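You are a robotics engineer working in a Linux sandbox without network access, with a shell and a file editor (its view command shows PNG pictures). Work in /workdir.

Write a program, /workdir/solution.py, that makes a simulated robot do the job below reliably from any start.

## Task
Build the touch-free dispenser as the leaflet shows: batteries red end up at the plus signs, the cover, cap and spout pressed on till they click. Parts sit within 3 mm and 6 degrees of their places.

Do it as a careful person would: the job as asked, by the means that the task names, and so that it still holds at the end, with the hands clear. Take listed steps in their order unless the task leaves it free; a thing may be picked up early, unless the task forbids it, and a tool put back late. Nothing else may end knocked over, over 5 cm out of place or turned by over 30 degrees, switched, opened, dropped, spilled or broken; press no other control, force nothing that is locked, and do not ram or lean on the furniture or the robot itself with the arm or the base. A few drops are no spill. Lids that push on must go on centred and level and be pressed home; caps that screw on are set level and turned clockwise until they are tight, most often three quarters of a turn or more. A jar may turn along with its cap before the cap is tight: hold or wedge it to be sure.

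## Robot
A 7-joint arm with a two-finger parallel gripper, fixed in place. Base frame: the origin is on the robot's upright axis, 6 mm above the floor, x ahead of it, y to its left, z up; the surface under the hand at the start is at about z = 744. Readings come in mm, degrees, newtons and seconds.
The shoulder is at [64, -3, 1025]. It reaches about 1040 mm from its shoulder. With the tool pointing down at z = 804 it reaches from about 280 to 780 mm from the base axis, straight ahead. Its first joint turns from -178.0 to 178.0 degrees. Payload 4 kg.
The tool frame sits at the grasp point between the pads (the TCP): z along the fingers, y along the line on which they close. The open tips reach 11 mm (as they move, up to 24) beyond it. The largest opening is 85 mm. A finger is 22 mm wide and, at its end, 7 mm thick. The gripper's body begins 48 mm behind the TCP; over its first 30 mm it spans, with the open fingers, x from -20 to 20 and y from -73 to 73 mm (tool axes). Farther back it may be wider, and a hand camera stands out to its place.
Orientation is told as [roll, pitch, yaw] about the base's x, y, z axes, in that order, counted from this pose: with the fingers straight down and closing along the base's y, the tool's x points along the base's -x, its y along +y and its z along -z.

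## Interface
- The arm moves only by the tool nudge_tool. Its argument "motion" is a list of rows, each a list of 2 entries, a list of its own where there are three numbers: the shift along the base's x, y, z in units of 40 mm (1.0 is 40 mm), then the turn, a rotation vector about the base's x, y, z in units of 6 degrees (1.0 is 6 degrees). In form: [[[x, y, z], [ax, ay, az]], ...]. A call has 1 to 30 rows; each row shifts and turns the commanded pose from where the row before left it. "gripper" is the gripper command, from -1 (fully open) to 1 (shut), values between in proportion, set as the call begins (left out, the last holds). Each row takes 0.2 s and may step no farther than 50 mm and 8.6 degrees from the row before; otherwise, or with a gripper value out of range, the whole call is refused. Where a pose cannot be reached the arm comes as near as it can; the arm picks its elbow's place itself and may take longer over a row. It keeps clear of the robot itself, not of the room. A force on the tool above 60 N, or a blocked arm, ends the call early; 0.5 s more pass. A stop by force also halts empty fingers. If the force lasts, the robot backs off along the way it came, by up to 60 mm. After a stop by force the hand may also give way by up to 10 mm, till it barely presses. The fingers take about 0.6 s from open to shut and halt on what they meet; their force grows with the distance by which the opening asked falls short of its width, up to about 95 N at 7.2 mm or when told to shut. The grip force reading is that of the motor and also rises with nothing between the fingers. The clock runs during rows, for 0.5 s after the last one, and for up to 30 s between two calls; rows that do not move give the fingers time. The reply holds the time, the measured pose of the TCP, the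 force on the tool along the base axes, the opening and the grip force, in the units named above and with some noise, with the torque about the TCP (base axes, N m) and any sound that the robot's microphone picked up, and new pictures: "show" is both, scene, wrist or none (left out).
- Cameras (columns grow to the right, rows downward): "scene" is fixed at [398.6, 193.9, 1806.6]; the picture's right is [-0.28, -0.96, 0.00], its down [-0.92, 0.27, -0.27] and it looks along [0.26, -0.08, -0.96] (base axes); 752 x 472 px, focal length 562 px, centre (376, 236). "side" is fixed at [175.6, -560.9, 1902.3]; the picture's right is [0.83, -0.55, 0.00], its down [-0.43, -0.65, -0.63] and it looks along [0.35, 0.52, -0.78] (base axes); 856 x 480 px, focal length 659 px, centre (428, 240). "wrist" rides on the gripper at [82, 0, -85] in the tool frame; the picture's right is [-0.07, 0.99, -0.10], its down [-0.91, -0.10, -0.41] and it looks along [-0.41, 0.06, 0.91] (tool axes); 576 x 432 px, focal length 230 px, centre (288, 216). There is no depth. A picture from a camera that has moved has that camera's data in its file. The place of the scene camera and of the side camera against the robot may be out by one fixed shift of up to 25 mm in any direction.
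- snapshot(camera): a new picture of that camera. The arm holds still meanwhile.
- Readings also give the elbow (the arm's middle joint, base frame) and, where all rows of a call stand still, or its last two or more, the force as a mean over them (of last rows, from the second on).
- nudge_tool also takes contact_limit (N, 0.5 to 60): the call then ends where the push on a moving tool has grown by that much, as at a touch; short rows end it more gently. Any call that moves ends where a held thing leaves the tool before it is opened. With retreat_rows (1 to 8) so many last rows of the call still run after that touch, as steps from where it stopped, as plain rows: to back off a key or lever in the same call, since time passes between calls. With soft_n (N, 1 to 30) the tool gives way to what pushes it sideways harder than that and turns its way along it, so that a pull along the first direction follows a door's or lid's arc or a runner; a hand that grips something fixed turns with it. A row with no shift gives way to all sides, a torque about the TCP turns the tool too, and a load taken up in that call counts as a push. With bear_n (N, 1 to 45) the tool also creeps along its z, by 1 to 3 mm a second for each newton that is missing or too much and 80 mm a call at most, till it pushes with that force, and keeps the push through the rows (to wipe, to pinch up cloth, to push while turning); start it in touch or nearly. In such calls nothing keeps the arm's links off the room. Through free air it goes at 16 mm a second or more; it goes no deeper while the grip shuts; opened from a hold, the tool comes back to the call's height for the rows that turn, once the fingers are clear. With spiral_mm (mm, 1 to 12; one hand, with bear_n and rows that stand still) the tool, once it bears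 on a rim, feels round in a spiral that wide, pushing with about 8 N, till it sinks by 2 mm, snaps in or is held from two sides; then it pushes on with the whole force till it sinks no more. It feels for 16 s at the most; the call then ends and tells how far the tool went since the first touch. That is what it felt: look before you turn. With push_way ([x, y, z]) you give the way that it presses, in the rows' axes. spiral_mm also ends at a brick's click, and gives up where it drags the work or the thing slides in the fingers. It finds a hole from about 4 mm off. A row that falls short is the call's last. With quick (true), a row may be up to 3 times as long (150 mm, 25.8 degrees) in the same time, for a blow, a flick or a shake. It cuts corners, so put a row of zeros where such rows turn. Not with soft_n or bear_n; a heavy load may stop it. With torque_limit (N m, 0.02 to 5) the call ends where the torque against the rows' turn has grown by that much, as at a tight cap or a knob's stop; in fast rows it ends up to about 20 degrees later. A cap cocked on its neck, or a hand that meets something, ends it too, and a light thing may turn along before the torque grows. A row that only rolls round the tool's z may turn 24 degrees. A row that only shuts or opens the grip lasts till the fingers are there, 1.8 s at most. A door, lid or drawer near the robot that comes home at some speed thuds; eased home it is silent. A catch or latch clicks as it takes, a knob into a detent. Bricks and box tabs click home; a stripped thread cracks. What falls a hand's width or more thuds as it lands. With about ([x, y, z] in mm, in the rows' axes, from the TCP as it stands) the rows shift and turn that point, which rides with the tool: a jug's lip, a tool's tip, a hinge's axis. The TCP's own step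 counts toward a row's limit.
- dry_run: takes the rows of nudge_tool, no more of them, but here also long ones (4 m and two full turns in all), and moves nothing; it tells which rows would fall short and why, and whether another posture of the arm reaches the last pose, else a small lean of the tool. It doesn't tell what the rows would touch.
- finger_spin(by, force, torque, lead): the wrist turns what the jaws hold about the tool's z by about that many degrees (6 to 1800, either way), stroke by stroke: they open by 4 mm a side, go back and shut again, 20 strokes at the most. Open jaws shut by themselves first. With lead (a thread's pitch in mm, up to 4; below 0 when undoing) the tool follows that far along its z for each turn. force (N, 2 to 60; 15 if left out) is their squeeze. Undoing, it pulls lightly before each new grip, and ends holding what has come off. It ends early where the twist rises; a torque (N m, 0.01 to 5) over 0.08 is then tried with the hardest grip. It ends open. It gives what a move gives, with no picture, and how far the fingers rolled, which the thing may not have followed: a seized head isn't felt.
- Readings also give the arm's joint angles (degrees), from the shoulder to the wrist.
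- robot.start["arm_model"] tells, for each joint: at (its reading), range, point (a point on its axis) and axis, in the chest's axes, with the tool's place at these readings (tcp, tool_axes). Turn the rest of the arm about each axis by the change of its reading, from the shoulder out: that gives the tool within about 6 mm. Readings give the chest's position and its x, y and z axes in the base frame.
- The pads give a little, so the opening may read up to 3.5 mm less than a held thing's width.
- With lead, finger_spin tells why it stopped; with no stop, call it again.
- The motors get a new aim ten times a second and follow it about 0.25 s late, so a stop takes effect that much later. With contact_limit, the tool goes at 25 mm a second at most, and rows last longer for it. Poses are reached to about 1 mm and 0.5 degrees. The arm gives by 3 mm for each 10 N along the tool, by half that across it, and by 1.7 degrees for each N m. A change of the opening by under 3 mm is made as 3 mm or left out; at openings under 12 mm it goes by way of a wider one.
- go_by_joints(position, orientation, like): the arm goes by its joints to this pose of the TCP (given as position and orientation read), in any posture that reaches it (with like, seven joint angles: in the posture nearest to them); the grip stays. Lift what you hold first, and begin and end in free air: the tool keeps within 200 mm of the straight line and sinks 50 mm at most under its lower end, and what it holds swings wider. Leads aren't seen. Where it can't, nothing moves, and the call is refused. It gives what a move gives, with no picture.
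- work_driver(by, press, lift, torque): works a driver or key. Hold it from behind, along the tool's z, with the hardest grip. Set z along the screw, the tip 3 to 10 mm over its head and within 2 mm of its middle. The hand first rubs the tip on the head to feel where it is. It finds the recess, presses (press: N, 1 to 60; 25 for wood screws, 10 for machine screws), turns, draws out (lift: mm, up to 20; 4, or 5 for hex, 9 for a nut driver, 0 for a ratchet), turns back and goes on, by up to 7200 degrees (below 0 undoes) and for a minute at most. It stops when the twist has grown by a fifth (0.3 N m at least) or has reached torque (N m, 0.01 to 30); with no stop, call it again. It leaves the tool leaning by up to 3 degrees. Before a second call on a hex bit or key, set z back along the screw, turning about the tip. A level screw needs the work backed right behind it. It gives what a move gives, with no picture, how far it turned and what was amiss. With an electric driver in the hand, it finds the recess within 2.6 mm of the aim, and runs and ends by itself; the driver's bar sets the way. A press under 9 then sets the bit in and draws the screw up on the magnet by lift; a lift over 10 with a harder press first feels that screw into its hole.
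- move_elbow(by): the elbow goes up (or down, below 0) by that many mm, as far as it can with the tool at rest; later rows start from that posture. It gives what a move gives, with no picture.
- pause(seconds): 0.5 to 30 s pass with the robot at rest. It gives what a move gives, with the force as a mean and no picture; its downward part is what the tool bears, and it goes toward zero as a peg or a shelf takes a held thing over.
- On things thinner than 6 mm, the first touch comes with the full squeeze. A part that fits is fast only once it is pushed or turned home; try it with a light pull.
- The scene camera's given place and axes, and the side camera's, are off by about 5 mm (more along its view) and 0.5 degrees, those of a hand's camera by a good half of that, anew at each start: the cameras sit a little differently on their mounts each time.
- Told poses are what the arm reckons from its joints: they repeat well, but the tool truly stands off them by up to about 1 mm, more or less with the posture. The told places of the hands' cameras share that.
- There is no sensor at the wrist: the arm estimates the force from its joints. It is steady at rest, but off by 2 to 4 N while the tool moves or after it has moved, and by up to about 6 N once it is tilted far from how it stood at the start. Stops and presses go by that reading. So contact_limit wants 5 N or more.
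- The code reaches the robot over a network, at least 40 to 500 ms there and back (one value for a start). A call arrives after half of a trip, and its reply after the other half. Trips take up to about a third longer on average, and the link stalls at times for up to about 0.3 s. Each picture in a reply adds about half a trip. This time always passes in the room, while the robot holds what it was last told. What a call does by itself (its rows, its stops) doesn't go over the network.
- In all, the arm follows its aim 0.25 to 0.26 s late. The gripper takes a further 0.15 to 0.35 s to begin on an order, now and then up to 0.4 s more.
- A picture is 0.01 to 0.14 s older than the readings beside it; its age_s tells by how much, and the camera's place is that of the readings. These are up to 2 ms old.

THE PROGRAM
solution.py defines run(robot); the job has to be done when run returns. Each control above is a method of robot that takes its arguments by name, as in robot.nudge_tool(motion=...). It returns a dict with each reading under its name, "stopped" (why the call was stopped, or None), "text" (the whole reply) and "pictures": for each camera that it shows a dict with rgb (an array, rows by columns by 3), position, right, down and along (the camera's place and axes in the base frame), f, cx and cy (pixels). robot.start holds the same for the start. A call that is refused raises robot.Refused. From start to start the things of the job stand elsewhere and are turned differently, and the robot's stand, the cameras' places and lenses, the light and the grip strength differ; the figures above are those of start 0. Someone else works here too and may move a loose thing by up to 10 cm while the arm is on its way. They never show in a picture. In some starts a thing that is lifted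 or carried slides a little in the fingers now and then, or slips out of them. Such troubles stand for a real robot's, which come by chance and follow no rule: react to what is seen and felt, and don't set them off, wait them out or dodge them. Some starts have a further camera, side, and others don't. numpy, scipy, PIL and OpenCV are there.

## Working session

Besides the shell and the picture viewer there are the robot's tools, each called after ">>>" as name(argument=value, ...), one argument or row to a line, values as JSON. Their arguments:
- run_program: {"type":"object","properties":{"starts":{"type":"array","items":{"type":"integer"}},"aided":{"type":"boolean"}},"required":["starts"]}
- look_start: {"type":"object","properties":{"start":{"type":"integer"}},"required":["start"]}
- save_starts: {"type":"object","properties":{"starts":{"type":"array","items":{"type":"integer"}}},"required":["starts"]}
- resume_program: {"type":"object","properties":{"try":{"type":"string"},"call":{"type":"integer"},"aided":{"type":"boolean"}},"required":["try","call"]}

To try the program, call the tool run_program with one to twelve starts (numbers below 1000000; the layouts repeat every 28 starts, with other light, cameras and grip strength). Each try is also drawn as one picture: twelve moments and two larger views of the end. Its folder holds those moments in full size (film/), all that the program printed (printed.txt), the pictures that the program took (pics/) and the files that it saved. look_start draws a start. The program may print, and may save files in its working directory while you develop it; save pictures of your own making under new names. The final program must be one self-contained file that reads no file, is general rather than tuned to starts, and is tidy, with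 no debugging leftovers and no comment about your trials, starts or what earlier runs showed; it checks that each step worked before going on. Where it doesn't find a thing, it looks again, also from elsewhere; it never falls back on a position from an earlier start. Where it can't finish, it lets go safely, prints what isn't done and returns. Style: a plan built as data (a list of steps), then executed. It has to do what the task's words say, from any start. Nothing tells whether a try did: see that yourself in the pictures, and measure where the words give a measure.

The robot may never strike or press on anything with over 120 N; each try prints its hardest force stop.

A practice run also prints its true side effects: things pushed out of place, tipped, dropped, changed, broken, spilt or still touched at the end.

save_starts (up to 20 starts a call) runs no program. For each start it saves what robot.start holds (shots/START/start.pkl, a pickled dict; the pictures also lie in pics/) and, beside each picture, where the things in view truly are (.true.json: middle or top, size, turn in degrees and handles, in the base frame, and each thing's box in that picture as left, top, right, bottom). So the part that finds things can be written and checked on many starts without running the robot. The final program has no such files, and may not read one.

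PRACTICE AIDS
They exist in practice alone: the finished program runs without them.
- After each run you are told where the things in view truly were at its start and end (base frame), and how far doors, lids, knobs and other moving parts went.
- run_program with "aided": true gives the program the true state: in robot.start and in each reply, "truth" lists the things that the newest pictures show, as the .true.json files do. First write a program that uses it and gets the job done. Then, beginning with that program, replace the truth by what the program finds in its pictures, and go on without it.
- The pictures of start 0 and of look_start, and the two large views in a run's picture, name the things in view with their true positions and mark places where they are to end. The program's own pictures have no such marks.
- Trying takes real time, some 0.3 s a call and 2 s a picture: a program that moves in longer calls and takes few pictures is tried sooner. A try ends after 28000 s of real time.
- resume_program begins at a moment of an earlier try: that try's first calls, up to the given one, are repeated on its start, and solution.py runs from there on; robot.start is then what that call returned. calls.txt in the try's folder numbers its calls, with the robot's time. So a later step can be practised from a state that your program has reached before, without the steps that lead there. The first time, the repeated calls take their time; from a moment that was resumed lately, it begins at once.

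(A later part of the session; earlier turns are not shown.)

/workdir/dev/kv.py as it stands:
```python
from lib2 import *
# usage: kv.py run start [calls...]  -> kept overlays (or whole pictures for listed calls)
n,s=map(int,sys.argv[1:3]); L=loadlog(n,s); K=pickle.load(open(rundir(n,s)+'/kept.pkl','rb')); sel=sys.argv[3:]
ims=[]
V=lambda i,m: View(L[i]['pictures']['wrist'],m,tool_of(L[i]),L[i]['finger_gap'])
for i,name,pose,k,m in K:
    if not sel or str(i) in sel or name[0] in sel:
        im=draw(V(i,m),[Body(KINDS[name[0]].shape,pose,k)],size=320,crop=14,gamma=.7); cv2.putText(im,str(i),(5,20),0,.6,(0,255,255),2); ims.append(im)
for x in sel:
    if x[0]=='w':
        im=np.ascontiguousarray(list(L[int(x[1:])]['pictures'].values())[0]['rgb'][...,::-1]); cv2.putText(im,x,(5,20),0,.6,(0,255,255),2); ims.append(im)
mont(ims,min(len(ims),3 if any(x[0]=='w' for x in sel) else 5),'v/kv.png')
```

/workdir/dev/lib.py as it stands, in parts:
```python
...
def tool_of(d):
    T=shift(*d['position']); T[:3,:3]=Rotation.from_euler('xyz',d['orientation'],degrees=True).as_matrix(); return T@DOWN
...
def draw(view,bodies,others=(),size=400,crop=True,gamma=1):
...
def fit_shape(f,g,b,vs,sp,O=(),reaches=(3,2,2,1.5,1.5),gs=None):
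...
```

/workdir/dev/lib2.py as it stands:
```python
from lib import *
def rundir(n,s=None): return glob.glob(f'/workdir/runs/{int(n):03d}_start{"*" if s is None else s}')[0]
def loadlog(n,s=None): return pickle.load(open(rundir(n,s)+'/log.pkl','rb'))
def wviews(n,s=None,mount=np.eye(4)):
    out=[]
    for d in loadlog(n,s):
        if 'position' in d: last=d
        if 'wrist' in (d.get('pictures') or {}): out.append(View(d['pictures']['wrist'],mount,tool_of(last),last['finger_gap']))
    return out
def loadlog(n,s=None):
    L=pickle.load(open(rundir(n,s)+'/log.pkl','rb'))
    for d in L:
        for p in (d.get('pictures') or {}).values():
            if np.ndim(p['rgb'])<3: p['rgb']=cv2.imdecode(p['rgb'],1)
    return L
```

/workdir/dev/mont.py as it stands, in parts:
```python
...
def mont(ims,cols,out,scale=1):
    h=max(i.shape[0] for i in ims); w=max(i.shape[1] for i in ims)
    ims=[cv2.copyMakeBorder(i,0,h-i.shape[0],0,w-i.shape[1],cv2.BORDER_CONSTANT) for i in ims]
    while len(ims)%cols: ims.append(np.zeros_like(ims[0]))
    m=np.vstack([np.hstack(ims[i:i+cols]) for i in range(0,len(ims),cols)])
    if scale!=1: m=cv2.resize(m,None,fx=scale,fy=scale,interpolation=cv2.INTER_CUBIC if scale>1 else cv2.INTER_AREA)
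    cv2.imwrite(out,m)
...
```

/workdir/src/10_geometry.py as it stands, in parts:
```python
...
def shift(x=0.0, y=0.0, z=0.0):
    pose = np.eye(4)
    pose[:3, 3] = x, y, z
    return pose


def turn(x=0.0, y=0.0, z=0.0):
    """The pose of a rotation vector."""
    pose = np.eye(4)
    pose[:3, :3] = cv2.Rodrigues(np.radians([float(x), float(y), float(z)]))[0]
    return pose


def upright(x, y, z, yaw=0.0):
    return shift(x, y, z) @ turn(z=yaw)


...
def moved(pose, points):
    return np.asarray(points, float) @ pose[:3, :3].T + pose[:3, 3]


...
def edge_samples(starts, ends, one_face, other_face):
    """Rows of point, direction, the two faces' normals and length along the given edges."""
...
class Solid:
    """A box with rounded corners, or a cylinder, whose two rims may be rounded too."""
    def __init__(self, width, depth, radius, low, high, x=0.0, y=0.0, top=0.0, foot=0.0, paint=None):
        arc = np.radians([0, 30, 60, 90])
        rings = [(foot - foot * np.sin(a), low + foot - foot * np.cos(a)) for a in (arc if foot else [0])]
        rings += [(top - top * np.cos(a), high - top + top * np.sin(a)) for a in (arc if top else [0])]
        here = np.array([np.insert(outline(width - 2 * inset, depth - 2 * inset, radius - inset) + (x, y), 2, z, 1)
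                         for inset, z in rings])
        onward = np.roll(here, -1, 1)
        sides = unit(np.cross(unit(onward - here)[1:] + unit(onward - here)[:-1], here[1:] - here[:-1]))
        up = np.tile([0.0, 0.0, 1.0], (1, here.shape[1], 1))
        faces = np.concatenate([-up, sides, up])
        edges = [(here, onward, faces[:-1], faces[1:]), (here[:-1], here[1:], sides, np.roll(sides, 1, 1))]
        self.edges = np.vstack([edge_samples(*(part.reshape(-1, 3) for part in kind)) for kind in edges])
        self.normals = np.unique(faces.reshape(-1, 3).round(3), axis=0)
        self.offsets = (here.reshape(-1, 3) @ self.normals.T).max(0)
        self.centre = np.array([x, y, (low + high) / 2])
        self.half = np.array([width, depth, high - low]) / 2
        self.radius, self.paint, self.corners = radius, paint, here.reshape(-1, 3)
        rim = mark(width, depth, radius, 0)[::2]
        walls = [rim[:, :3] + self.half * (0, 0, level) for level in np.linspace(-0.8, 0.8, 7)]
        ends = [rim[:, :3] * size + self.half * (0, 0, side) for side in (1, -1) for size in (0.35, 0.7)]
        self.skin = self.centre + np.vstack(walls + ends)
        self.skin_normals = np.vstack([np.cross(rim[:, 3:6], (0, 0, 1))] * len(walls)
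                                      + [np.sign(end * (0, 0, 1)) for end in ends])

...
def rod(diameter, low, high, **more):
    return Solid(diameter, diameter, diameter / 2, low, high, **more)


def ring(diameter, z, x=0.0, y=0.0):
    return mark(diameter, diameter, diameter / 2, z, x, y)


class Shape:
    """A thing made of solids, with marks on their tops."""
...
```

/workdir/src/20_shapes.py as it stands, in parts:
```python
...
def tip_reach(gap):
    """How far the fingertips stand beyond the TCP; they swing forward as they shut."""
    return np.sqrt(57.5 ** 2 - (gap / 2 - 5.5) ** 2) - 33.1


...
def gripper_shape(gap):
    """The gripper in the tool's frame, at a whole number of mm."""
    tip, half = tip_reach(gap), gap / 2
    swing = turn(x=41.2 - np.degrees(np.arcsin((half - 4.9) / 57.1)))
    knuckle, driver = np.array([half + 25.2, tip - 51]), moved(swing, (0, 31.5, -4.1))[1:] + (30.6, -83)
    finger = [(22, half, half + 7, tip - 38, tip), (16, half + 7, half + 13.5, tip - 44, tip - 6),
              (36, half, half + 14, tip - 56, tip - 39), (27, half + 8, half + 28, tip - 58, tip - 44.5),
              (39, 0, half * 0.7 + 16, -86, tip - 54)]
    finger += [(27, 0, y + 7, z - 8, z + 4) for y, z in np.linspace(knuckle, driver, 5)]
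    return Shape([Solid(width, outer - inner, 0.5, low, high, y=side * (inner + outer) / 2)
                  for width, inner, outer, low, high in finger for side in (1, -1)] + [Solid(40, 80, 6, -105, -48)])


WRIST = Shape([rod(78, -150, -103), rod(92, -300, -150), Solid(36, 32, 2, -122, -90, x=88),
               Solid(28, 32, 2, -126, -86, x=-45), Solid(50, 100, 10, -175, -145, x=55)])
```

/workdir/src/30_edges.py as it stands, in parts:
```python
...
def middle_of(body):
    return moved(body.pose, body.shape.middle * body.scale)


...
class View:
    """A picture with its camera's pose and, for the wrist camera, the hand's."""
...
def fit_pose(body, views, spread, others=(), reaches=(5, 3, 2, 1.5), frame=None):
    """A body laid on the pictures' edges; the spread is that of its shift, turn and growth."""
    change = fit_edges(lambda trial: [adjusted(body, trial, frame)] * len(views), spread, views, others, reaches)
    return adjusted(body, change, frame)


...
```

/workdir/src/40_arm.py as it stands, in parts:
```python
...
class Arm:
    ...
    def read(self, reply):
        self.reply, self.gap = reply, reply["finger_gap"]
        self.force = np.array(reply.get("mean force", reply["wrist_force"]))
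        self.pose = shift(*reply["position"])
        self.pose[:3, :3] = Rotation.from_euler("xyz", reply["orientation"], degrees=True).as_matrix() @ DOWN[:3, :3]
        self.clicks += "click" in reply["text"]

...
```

View /workdir/start0/pics/000_side.png

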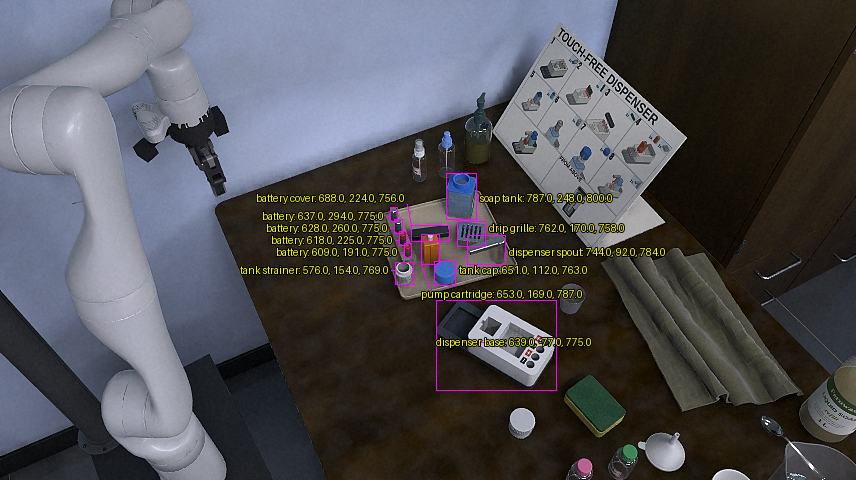

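```bash
cd /workdir && ls shots/3 shots/3/pics; python - <<'E'
import json,glob
for f in sorted(glob.glob('shots/3/pics/*.true.json')):
    d=json.load(open(f)); print(f,type(d), [t['name'] for t in (d if isinstance(d,list) else d.get('things',[]))])
E
ls v | head -80; cat dev/mont.py; cat dev/m7.py | head -20; cat dev/a2.py
```

```text
shots/3:
pics
start.pkl

shots/3/pics:
000_scene.json
000_scene.png
000_scene.true.json
000_side.json
000_side.png
000_side.true.json
000_wrist.json
000_wrist.png
000_wrist.true.json
shots/3/pics/000_scene.true.json <class 'dict'> ['dispenser base', 'battery', 'battery', 'battery', 'battery', 'drip grille', 'pump cartridge', 'soap tank', 'tank strainer', 'battery cover', 'tank cap', 'dispenser spout', 'dispenser parts tray', 'white spray button', 'spray hood', 'spray top']
shots/3/pics/000_side.true.json <class 'dict'> ['dispenser base', 'battery', 'battery', 'battery', 'battery', 'drip grille', 'pump cartridge', 'soap tank', 'tank strainer', 'battery cover', 'tank cap', 'dispenser spout', 'dispenser parts tray', 'white spray button', 'spray hood', 'spray top']
shots/3/pics/000_wrist.true.json <class 'dict'> ['dispenser base', 'battery', 'battery', 'battery', 'battery', 'drip grille', 'pump cartridge', 'soap tank', 'tank strainer', 'battery cover', 'tank cap', 'dispenser spout', 'dispenser parts tray', 'white spray button', 'spray hood', 'spray top']
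a.png
a1.png
a12.png
a6.png
a7.png
a8.png
b.png
b2.png
fit1.pkl
fit12.pkl
fit14.pkl
fit2.pkl
fit3.pkl
fit4.pkl
fit5.pkl
fit8.pkl
kv.png
kv1.png
o1.txt
o2.txt
sc0.png
sc1.png
sc2.png
sc3.png
sc4.png
side.png
import sys,cv2,numpy as np
def mont(ims,cols,out,scale=1):
    h=max(i.shape[0] for i in ims); w=max(i.shape[1] for i in ims)
    ims=[cv2.copyMakeBorder(i,0,h-i.shape[0],0,w-i.shape[1],cv2.BORDER_CONSTANT) for i in ims]
    while len(ims)%cols: ims.append(np.zeros_like(ims[0]))
    m=np.vstack([np.hstack(ims[i:i+cols]) for i in range(0,len(ims),cols)])
    if scale!=1: m=cv2.resize(m,None,fx=scale,fy=scale,interpolation=cv2.INTER_CUBIC if scale>1 else cv2.INTER_AREA)
    cv2.imwrite(out,m)
if __name__=='__main__':
    mont([cv2.imread(f) for f in sys.argv[4:]],int(sys.argv[2]),sys.argv[1],float(sys.argv[3]))
from util import *
import os
def truth(s):
    seen={}
    for c in ('scene','side','wrist'):
        f=f'/workdir/shots/{s}/pics/000_{c}.true.json'
        if os.path.exists(f):
            for th in json.load(open(f))['things']: seen[(th['name'],tuple(th['centre']))]=th
    return list(seen.values())
if __name__=='__main__':
  for s in sorted(map(int,os.listdir('shots')),key=lambda s:(s%28,s)):
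    T={t['name']:t for t in truth(s)}
    if s>28 and s%28>2: print(s,os.path.exists(f'shots/{s}/pics/000_side.png'),end=';'); continue
    o=f"{s} side={int(os.path.exists(f'shots/{s}/pics/000_side.png'))} L={T['dispenser base']['size'][1]:.0f} "
    for n in ('dispenser base','soap tank','drip grille','dispenser spout','pump cartridge','battery cover'):
        c=T[n]['centre']; o+=f"{n.split()[1][:3]} r{np.hypot(c[0]-60,c[1]):.0f} y{wrap(T[n]['yaw']-np.degrees(np.arctan2(c[1],c[0]-60))):.0f}|"
    print(o)
from lib2 import *
from m7 import truth
def tbase(T):
    b=[t for t in T if t['name']=='dispenser base'][0]; s=b['size'][1]/211
    p=np.array(b['centre'])+turn(z=b['yaw'])[:3,1]*34.5*s; p[2]=b['foot_top_z'][0]
    return Body(BASE,upright(*p,b['yaw']),s)
if __name__=='__main__':
  for s in sorted(map(int,os.listdir('shots'))):
    st=pickle.load(open(f'shots/{s}/start.pkl','rb')); v=View(st['pictures']['scene']); tb=tbase(truth(s))
    c=v.on_level(v.centre,750); t=time.process_time()
    r=find([Body(BASE,upright(*c),k) for k in (0.96,1.04)],[v],450,360,(10,10,30,.1,.1,5),cell=3.0,number=3)
    b=r[0].body
    print(s,round(tb.scale,2),(tb.pose[:3,3]-c)[:2].round(),[round(x.merit,2) for x in r[:4]],(b.pose-tb.pose)[:3,3].round(),round(wrap(heading(b.pose[:,0])-heading(tb.pose[:,0]))),round(time.process_time()-t,1))
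```

```bash
cd /workdir && cat > dev/c1.py <<'E'
from lib2 import *
ims=[]
for s in sorted(map(int,os.listdir('shots'))):
    best=None
    for cam in ('side','scene','wrist'):
        f=f'shots/{s}/pics/000_{cam}.png'
        if os.path.exists(f) and cam=='side':
            im=cv2.imread(f); im=cv2.resize(im,None,fx=.36,fy=.36,interpolation=cv2.INTER_AREA); cv2.putText(im,str(s),(5,20),0,.7,(0,255,255),2); ims.append(im)
print(len(ims))
mont(ims,5,'v/a.png')
E
python dev/c1.py; ls runs/00[3-7]_start0/pics | head -60
```

```text
48
runs/003_start0/pics:
000_scene.json
000_scene.png
000_side.json
000_side.png
000_wrist.json
000_wrist.png
006_wrist.json
006_wrist.png
008_wrist.json
008_wrist.png
011_wrist.json
011_wrist.png
013_wrist.json
013_wrist.png
015_wrist.json
015_wrist.png
017_wrist.json
017_wrist.png
020_wrist.json
020_wrist.png
022_wrist.json
022_wrist.png
024_wrist.json
024_wrist.png
026_wrist.json
026_wrist.png
029_side.json
029_side.png

runs/004_start0/pics:
000_scene.json
000_scene.png
000_side.json
000_side.png
000_wrist.json
000_wrist.png
004_wrist.json
004_wrist.png
007_wrist.json
007_wrist.png
009_wrist.json
009_wrist.png
012_wrist.json
012_wrist.png
014_wrist.json
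014_wrist.png
016_wrist.json
016_wrist.png
019_wrist.json
019_wrist.png
021_wrist.json
021_wrist.png
023_wrist.json
023_wrist.png
026_wrist.json
026_wrist.png
028_side.json
028_side.png
```

View /workdir/v/a.png

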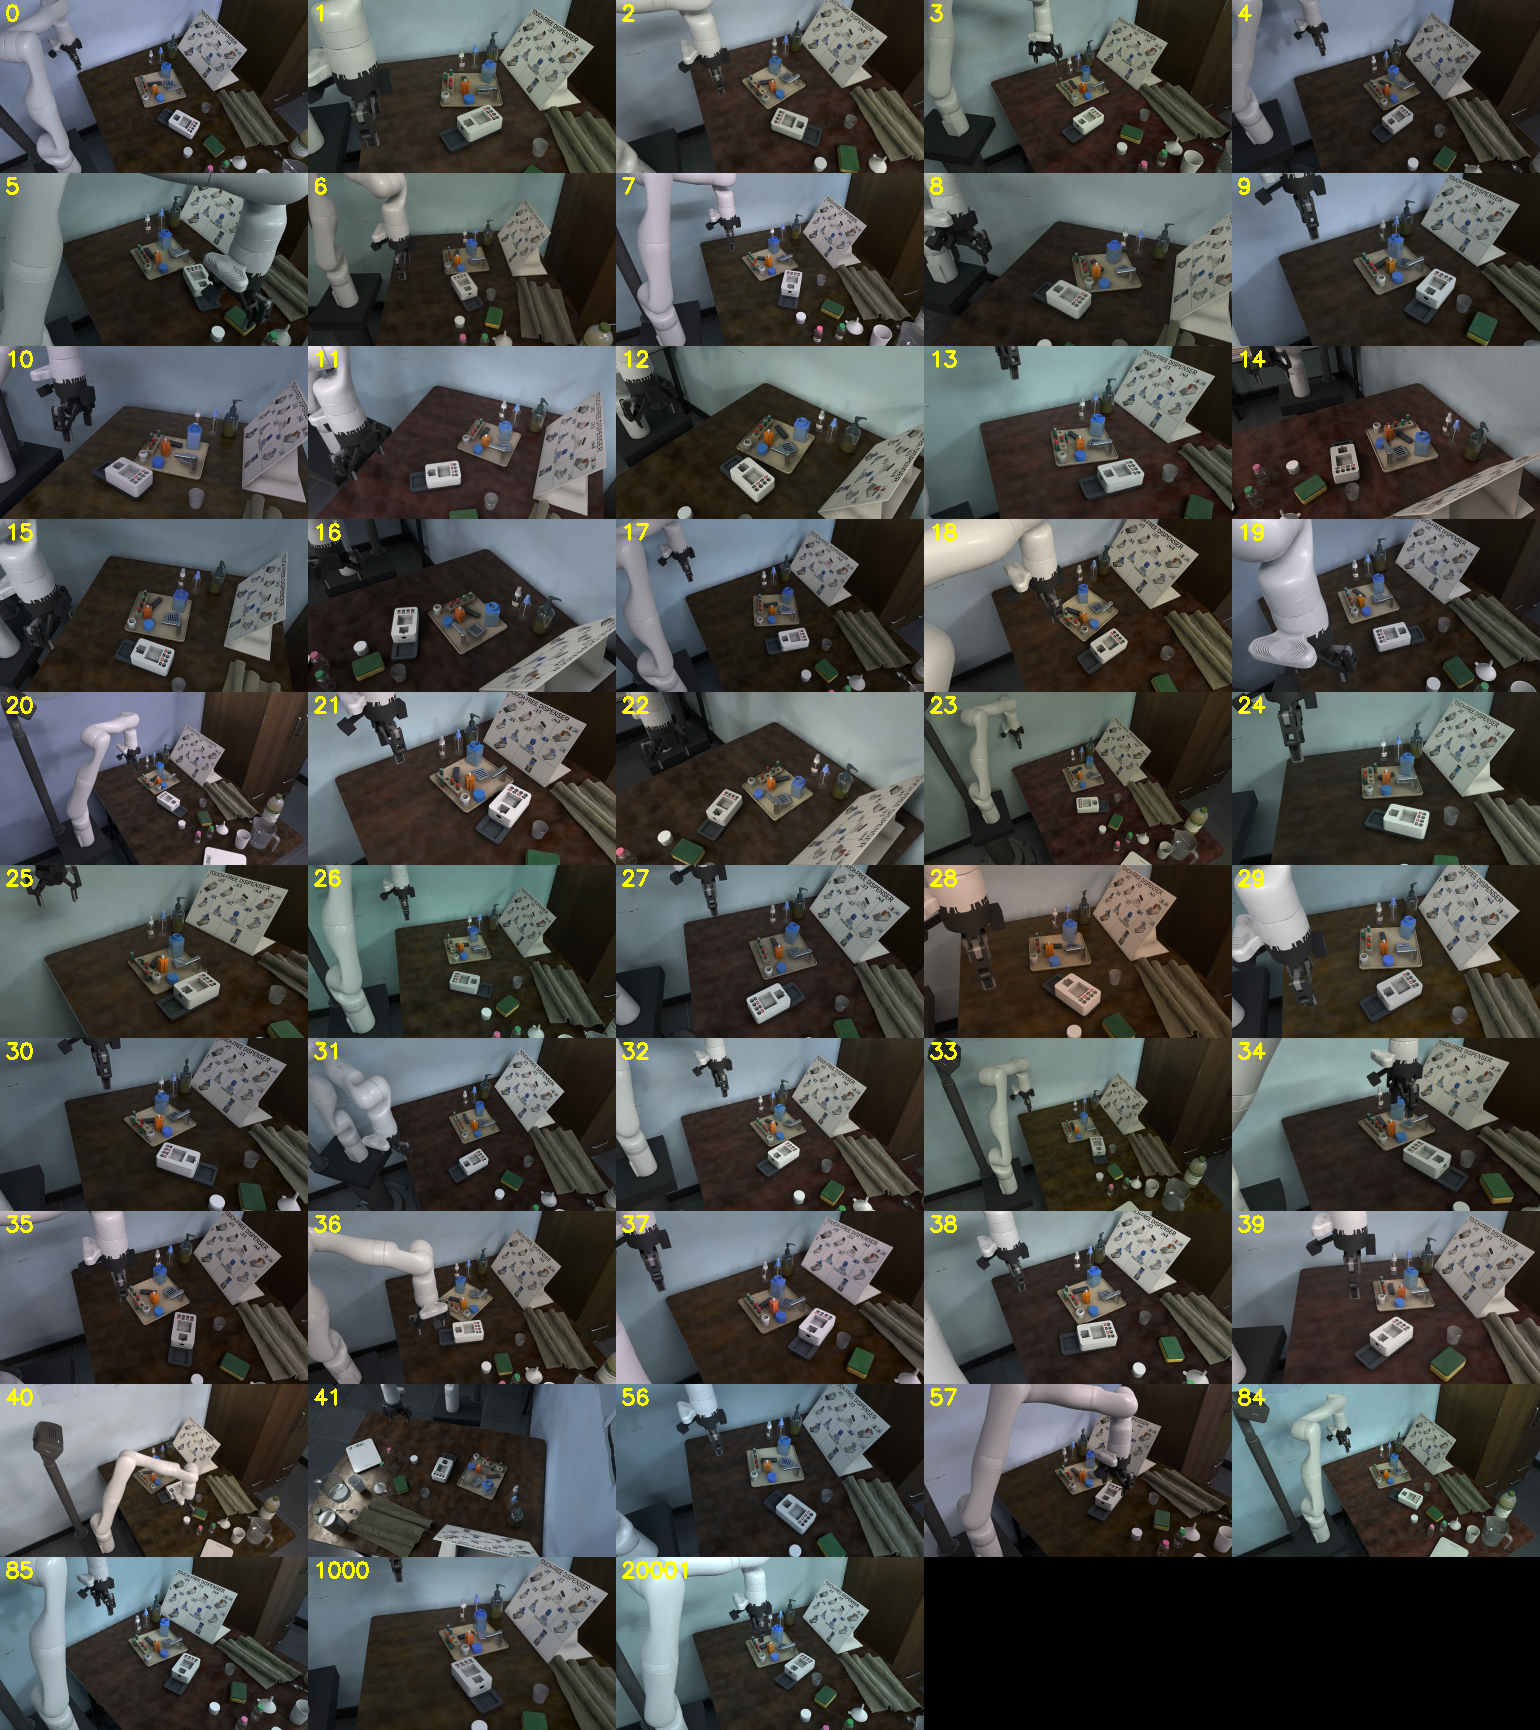

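```bash
cd /workdir && cat > dev/c2.py <<'E'
from lib2 import *
ref=cv2.imread('shots/0/pics/000_side.png')
quad=np.float32([[558,22],[686,136],[592,246],[492,134]]); W,H=240,260
H0=cv2.getPerspectiveTransform(quad,np.float32([[0,0],[W,0],[W,H],[0,H]]))
sift=cv2.SIFT_create(contrastThreshold=0.01)
def feats(im,mask=None):
    g=cv2.resize(cv2.cvtColor(im,cv2.COLOR_BGR2GRAY),None,fx=2,fy=2,interpolation=cv2.INTER_CUBIC)
    k,d=sift.detectAndCompute(g,None); return np.float32([x.pt for x in k])/2,d
S=sorted(map(int,os.listdir('shots'))); I={s:cv2.imread(f'shots/{s}/pics/000_side.png') for s in S}; F={s:feats(I[s]) for s in S}
Hs={0:H0}
for rnd in range(2):
  for s in S:
    if s in Hs: continue
    best=(0,None)
    for r in list(Hs)[:10]+list(Hs)[-5:]:
        p,d=F[r]; q=cv2.perspectiveTransform(p[None],Hs[r])[0]; ok=(q>0).all(1)&(q<(W,H)).all(1)
        m=[a for a,b in cv2.BFMatcher().knnMatch(d[ok],F[s][1],k=2) if a.distance<.8*b.distance]
        if len(m)<12: continue
        h,inl=cv2.findHomography(F[s][0][[a.trainIdx for a in m]],q[ok][[a.queryIdx for a in m]],cv2.RANSAC,2.5)
        if h is not None and inl.sum()>best[0]: best=(inl.sum(),h)
    if best[0]>25: Hs[s]=best[1]
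ims=[]
for s in sorted(Hs,key=lambda s:(s%28,s)):
    if s>=28 and s%28 in Hs and s<56: continue
    im=cv2.warpPerspective(I[s],Hs[s],(W,H),flags=cv2.INTER_CUBIC).astype(float); im=np.clip(im/np.median(im,(0,1))*225,0,255).astype(np.uint8); cv2.putText(im,str(s),(5,250),0,.7,(0,0,255),2); ims.append(im)
print([s for s in S if s not in Hs])
mont(ims,7,'v/a.png')
E
python dev/c2.py
```

```text
[14, 16, 22, 41]
```

View /workdir/v/a.png

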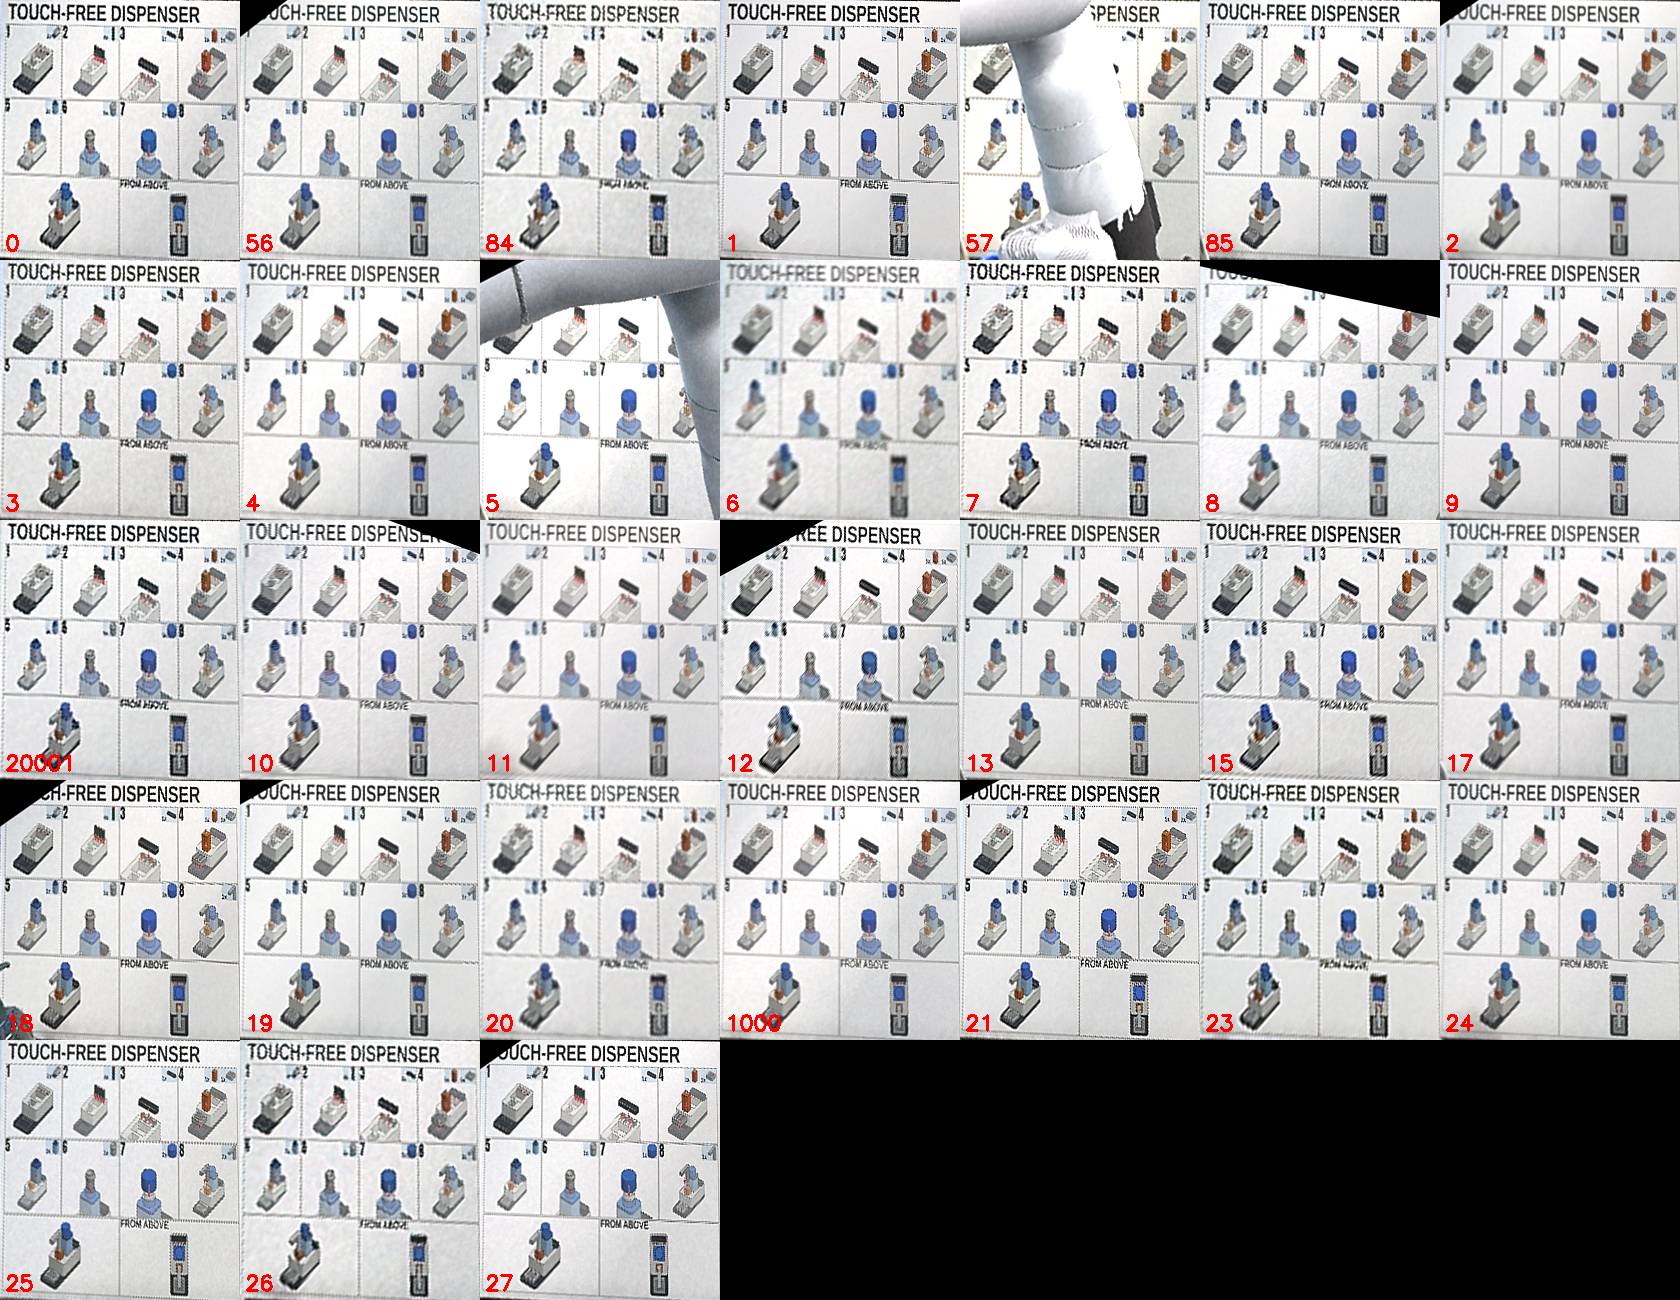

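```bash
cd /workdir && grep -h -E "held|seated" runs/013_start{0,15}/notes.txt | cut -c1-100 | awk '{printf "%s %s %s | ", $1,$2,$3}'; echo; python dev/kv.py 13 0 cover pump grille tank strainer cap spout 31
```

```text
31: held 0.79 | 39: seated 0.88 | 51: held 0.83 | 59: seated 0.91 | 71: held 0.79 | 76: seated 0.92 | 88: held 0.75 | 96: seated 0.88 | 107: held 0.60 | 127: seated 0.90 | 139: held 0.95 | 144: seated 0.98 | 168: held 0.86 | 176: seated 0.98 | 188: held 0.83 | 196: seated 0.84 | 207: held 0.86 | 215: seated 0.94 | 226: held 0.64 | 246: seated 0.92 | 257: held 0.61 | 280: seated 0.72 | 30: held 0.85 | 38: seated 0.83 | 50: held 0.56 | 56: seated 0.67 | 68: held 0.68 | 73: seated 0.80 | 85: held 0.67 | 93: seated 0.56 | 104: held 0.78 | 127: seated 0.53 | 138: held 0.83 | 146: seated 0.94 | 170: held 0.79 | 178: seated 0.99 | 190: held 0.73 | 198: seated 0.88 | 210: held 0.83 | 218: seated 0.89 | 229: held 0.89 | 252: seated 0.92 | 263: held 0.71 | 285: seated 0.76 | 
```

View /workdir/v/kv.png

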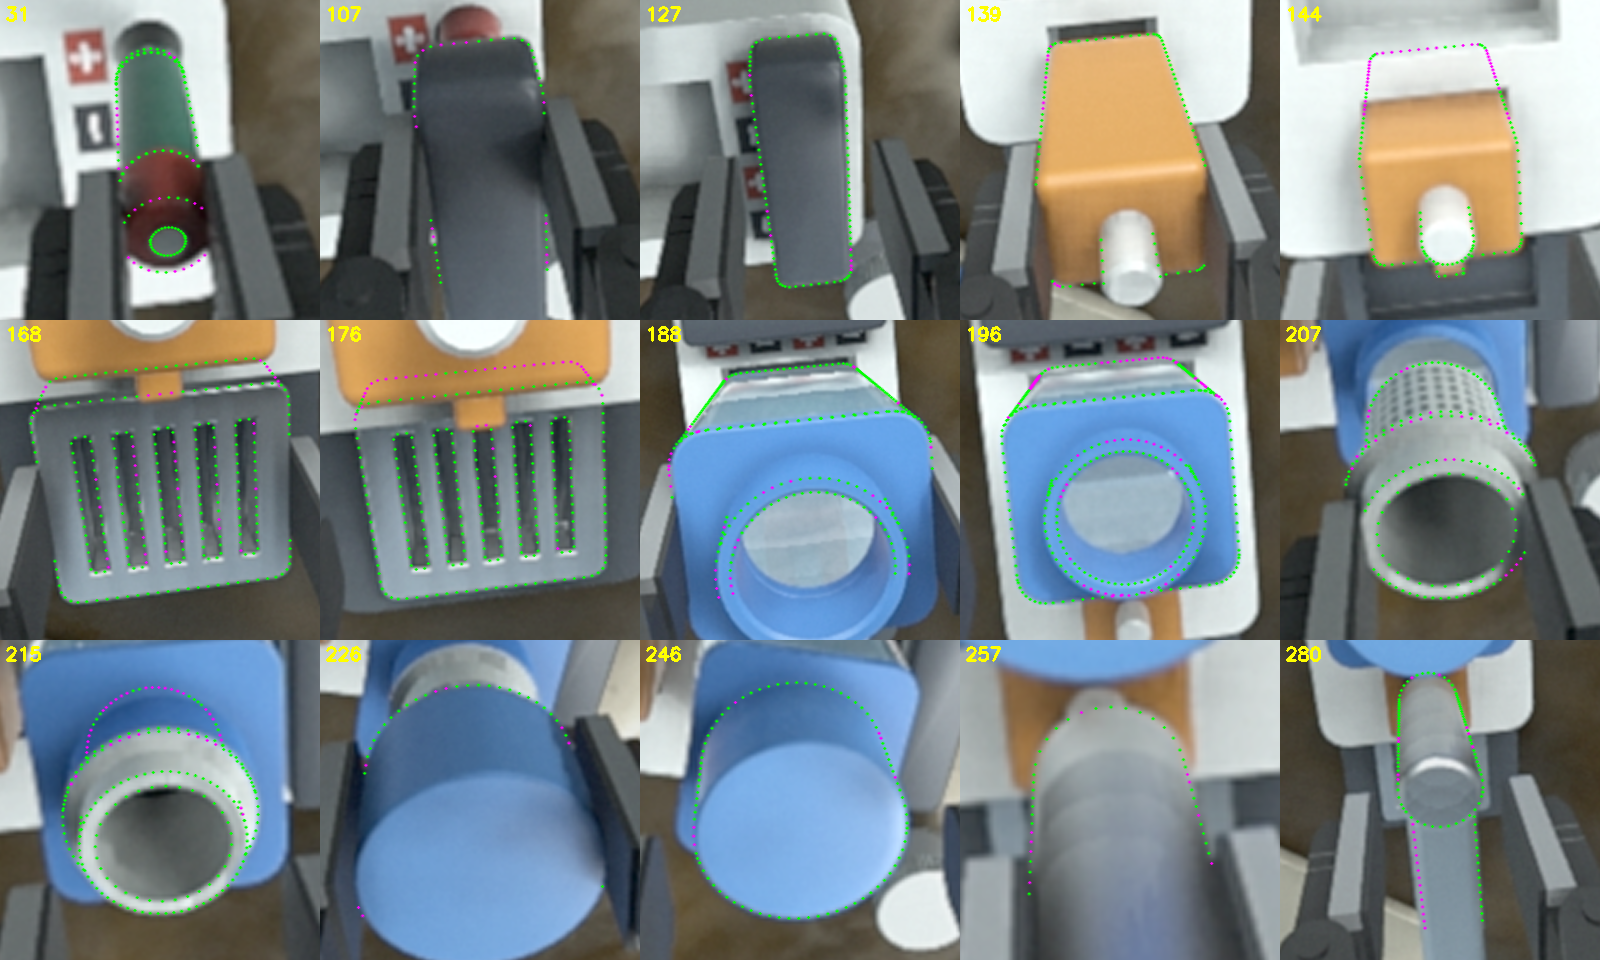

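```bash
cd /workdir && python - <<'E'
import re
p='src/20_shapes.py'; s=open(p).read()
old=s[s.index("    swing = turn("):s.index("WRIST = ")]
new='''    swing = turn(x=41.2 - np.degrees(np.arcsin((half - 4.9) / 57.1)))
    outer_link = np.linspace((half + 25.2, tip - 51), moved(swing, (0, 31.5, -4.1))[1:] + (30.6, -83), 5)
    inner_link = np.linspace((half + 7.6, tip - 46), (12.7, -77), 6)
    finger = [(22, half, half + 7, tip - 38, tip), (16, half + 7, half + 13.5, tip - 44, tip - 6),
              (27, half + 8, half + 28, tip - 58, tip - 44.5)]
    finger += [(27, y - 14, y + 7, z - 8, z + 4) for y, z in outer_link]
    finger += [(37, y - 6.5, y + 6.5, z - 8, z + 6.5) for y, z in inner_link]
    return Shape([Solid(width, outer - inner, 0.5, low, high, y=side * (inner + outer) / 2)
                  for width, inner, outer, low, high in finger for side in (1, -1)] + [Solid(40, 80, 6, -105, -62)])


'''
open(p,'w').write(s.replace(old,new))
E
cat > dev/c3.py <<'E'
from lib2 import *
L=loadlog(13,0); K=pickle.load(open(rundir(13,0)+'/kept.pkl','rb')); m=K[0][4]
ims=[]
for i in (22,31,226,257):
    v=View(L[i]['pictures']['wrist'],m); g=L[i]['finger_gap']
    ims.append(draw(v,[Body(gripper_shape(round(g)),tool_of(L[i]),1)],size=560,crop=False,gamma=.55))
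mont(ims,2,'v/a.png')
E
python dev/c3.py
```

```text
(no output)
```

View /workdir/v/a.png

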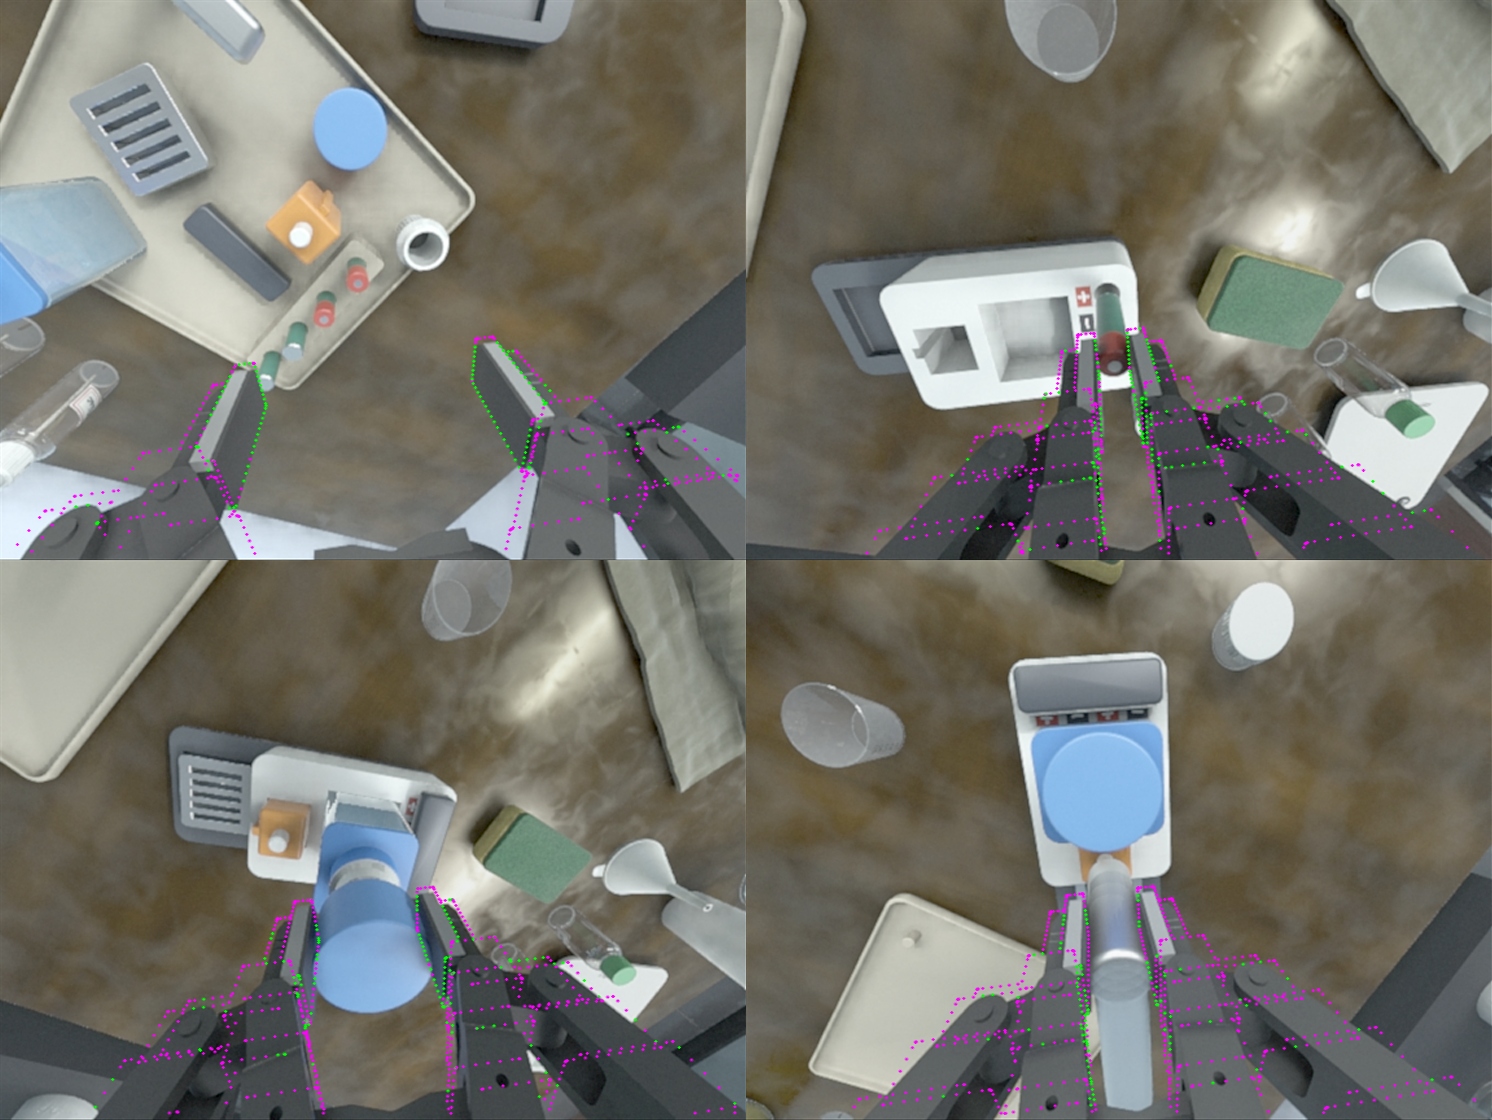

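```bash
cd /workdir && cat > dev/c3.py <<'E'
from lib2 import *
L=loadlog(13,0); K=pickle.load(open(rundir(13,0)+'/kept.pkl','rb')); m=K[0][4]
ims=[]
for i in (22,25,31,226,246):
    v=View(L[i]['pictures']['wrist'],m); g=L[i]['finger_gap']; t=tip_reach(g)
    for side in (-1,1):
        sh=Shape([Solid(22,7,.1,t-37.5,t,y=side*(g/2+3.5))])
        b=Body(sh,tool_of(L[i]),1)
        ims.append(draw(v,[b],size=300,crop=10,gamma=.55)); cv2.putText(ims[-1],f'{g}',(5,20),0,.6,(0,255,255),2)
mont(ims[::2]+ims[1::2],5,'v/a.png')
E
python dev/c3.py
```

```text
(no output)
```

View /workdir/v/a.png

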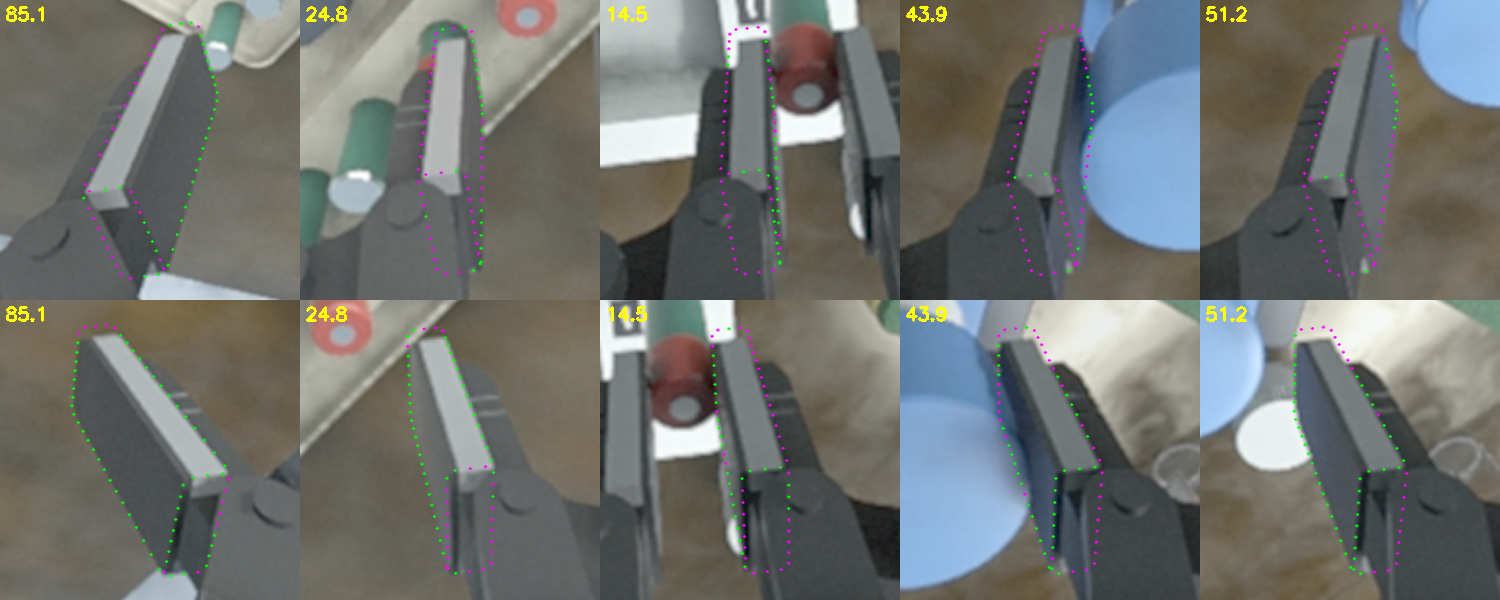

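```bash
cd /workdir && python - <<'E'
p='src/20_shapes.py'; s=open(p).read()
s=s.replace('''    return Shape([Solid(width, outer - inner, 0.5, low, high, y=side * (inner + outer) / 2)
                  for width, inner, outer, low, high in finger for side in (1, -1)] + [Solid(40, 80, 6, -105, -62)])
''','''    palm = Solid(40, 80, 15, -105, -48, top=14)
    return Shape([Solid(width, outer - inner, 0.5, low, high, y=side * (inner + outer) / 2)
                  for width, inner, outer, low, high in finger for side in (1, -1)] + [palm])
''')
open(p,'w').write(s)
p='src/10_geometry.py'; s=open(p).read()
s=s.replace('''        self.edges = np.vstack([edge_samples(*(part''','''        if 0 < top < 2.5:
            edges.append((here[-3:-1].mean(0), onward[-3:-1].mean(0), sides[-4], 0 * up))
        self.edges = np.vstack([edge_samples(*(part''')
open(p,'w').write(s)
E
cat > dev/c4.py <<'E'
from lib2 import *
def spout(d,h,w,l,lo,hi): return Shape([rod(d,0,h,top=1.5),Solid(w,l-4,3,lo,hi,y=-(l+4)/2,top=3,foot=3)])
def tank(n,i,h): return Shape([Solid(56, 50, 7.5, 0, 83), Solid(56, 49.8, 7, 83, 85.5, top=0.8), rod(n, 85.5, h)],[ring(i, h)])
def cap(d,h): return Shape([rod(d,0,h,top=1)])
def cover(w,d,h): return Shape([Solid(w,d,4.3,0,h,top=1.5)])
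ims=[]
for s in (0,15):
    L=loadlog(13,s); K=pickle.load(open(rundir(13,s)+'/kept.pkl','rb')); m=K[0][4]
    V=lambda i: View(L[i]['pictures']['wrist'],m,tool_of(L[i]),L[i]['finger_gap'])
    pics=[i for i,d in enumerate(L) if i and 'wrist' in (d.get('pictures') or {})]
    for name,f,g in (('spout',spout,(21.8,70,16,68,56.3,69.3)),('tank',tank,(36.4,31,98.8)),('cap',cap,(42.3,27)),('cover',cover,(79.8,22.9,14.4))):
        held=[k for k in K if k[1][0]==name][0]; j=pics.index(held[0]); vs=[V(i) for i in pics[j-2:j]+pics[5:8]]
        t=[t for t in L[pics[j-2]]['truth'] if t['name'].endswith(name)][0]
        b=Body(KINDS[name].shape,upright(0,0,0,t['yaw']),held[3]); b=b._replace(pose=shift(*(t['centre']-middle_of(b)-(1,0,0)))@b.pose)
        b=fit_pose(b,vs,(2,2,1,2,2,2)); b=fit_shape(f,g,b,vs,np.array([2,2,.3,1,1,2]))
        ims+=[draw(v,[b],size=300) for v in vs[:2]]
mont(ims[:8],4,'v/a.png')
E
OMP_NUM_THREADS=1 python dev/c4.py
```

```text
spout [773.6   84.29 748.04] [-0.06  0.01  1.  ] -104.9 {'d': 21.59, 'h': 69.75, 'w': 17.79, 'l': 67.92, 'lo': 57.62, 'hi': 68.34} 0.87
tank [786.38 248.95 747.66] [-0.   -0.01  1.  ] -46.2 {'n': 36.23, 'i': 30.03, 'h': 99.35} 0.86
cap [650.44 112.18 748.67] [ 0.   -0.01  1.  ] 38.8 {'d': 42.11, 'h': 26.88} 0.92
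cover [686.86 224.71 748.88] [-0.   -0.01  1.  ] 155.8 {'w': 79.58, 'd': 23.36, 'h': 12.52} 0.89
spout [732.22 218.91 761.27] [-0.06  0.01  1.  ] -91.0 {'d': 21.62, 'h': 69.26, 'w': 16.56, 'l': 67.35, 'lo': 57.64, 'hi': 69.75} 0.89
tank [713.6  366.25 760.26] [-0.   -0.01  1.  ] -9.3 {'n': 36.38, 'i': 30.54, 'h': 99.07} 0.82
cap [602.27 228.05 761.61] [ 0.01 -0.01  1.  ] -146.5 {'d': 42.48, 'h': 26.51} 0.96
cover [599.36 360.53 761.38] [ 0.07 -0.03  1.  ] -116.1 {'w': 80.38, 'd': 22.81, 'h': 13.07} 0.86
```

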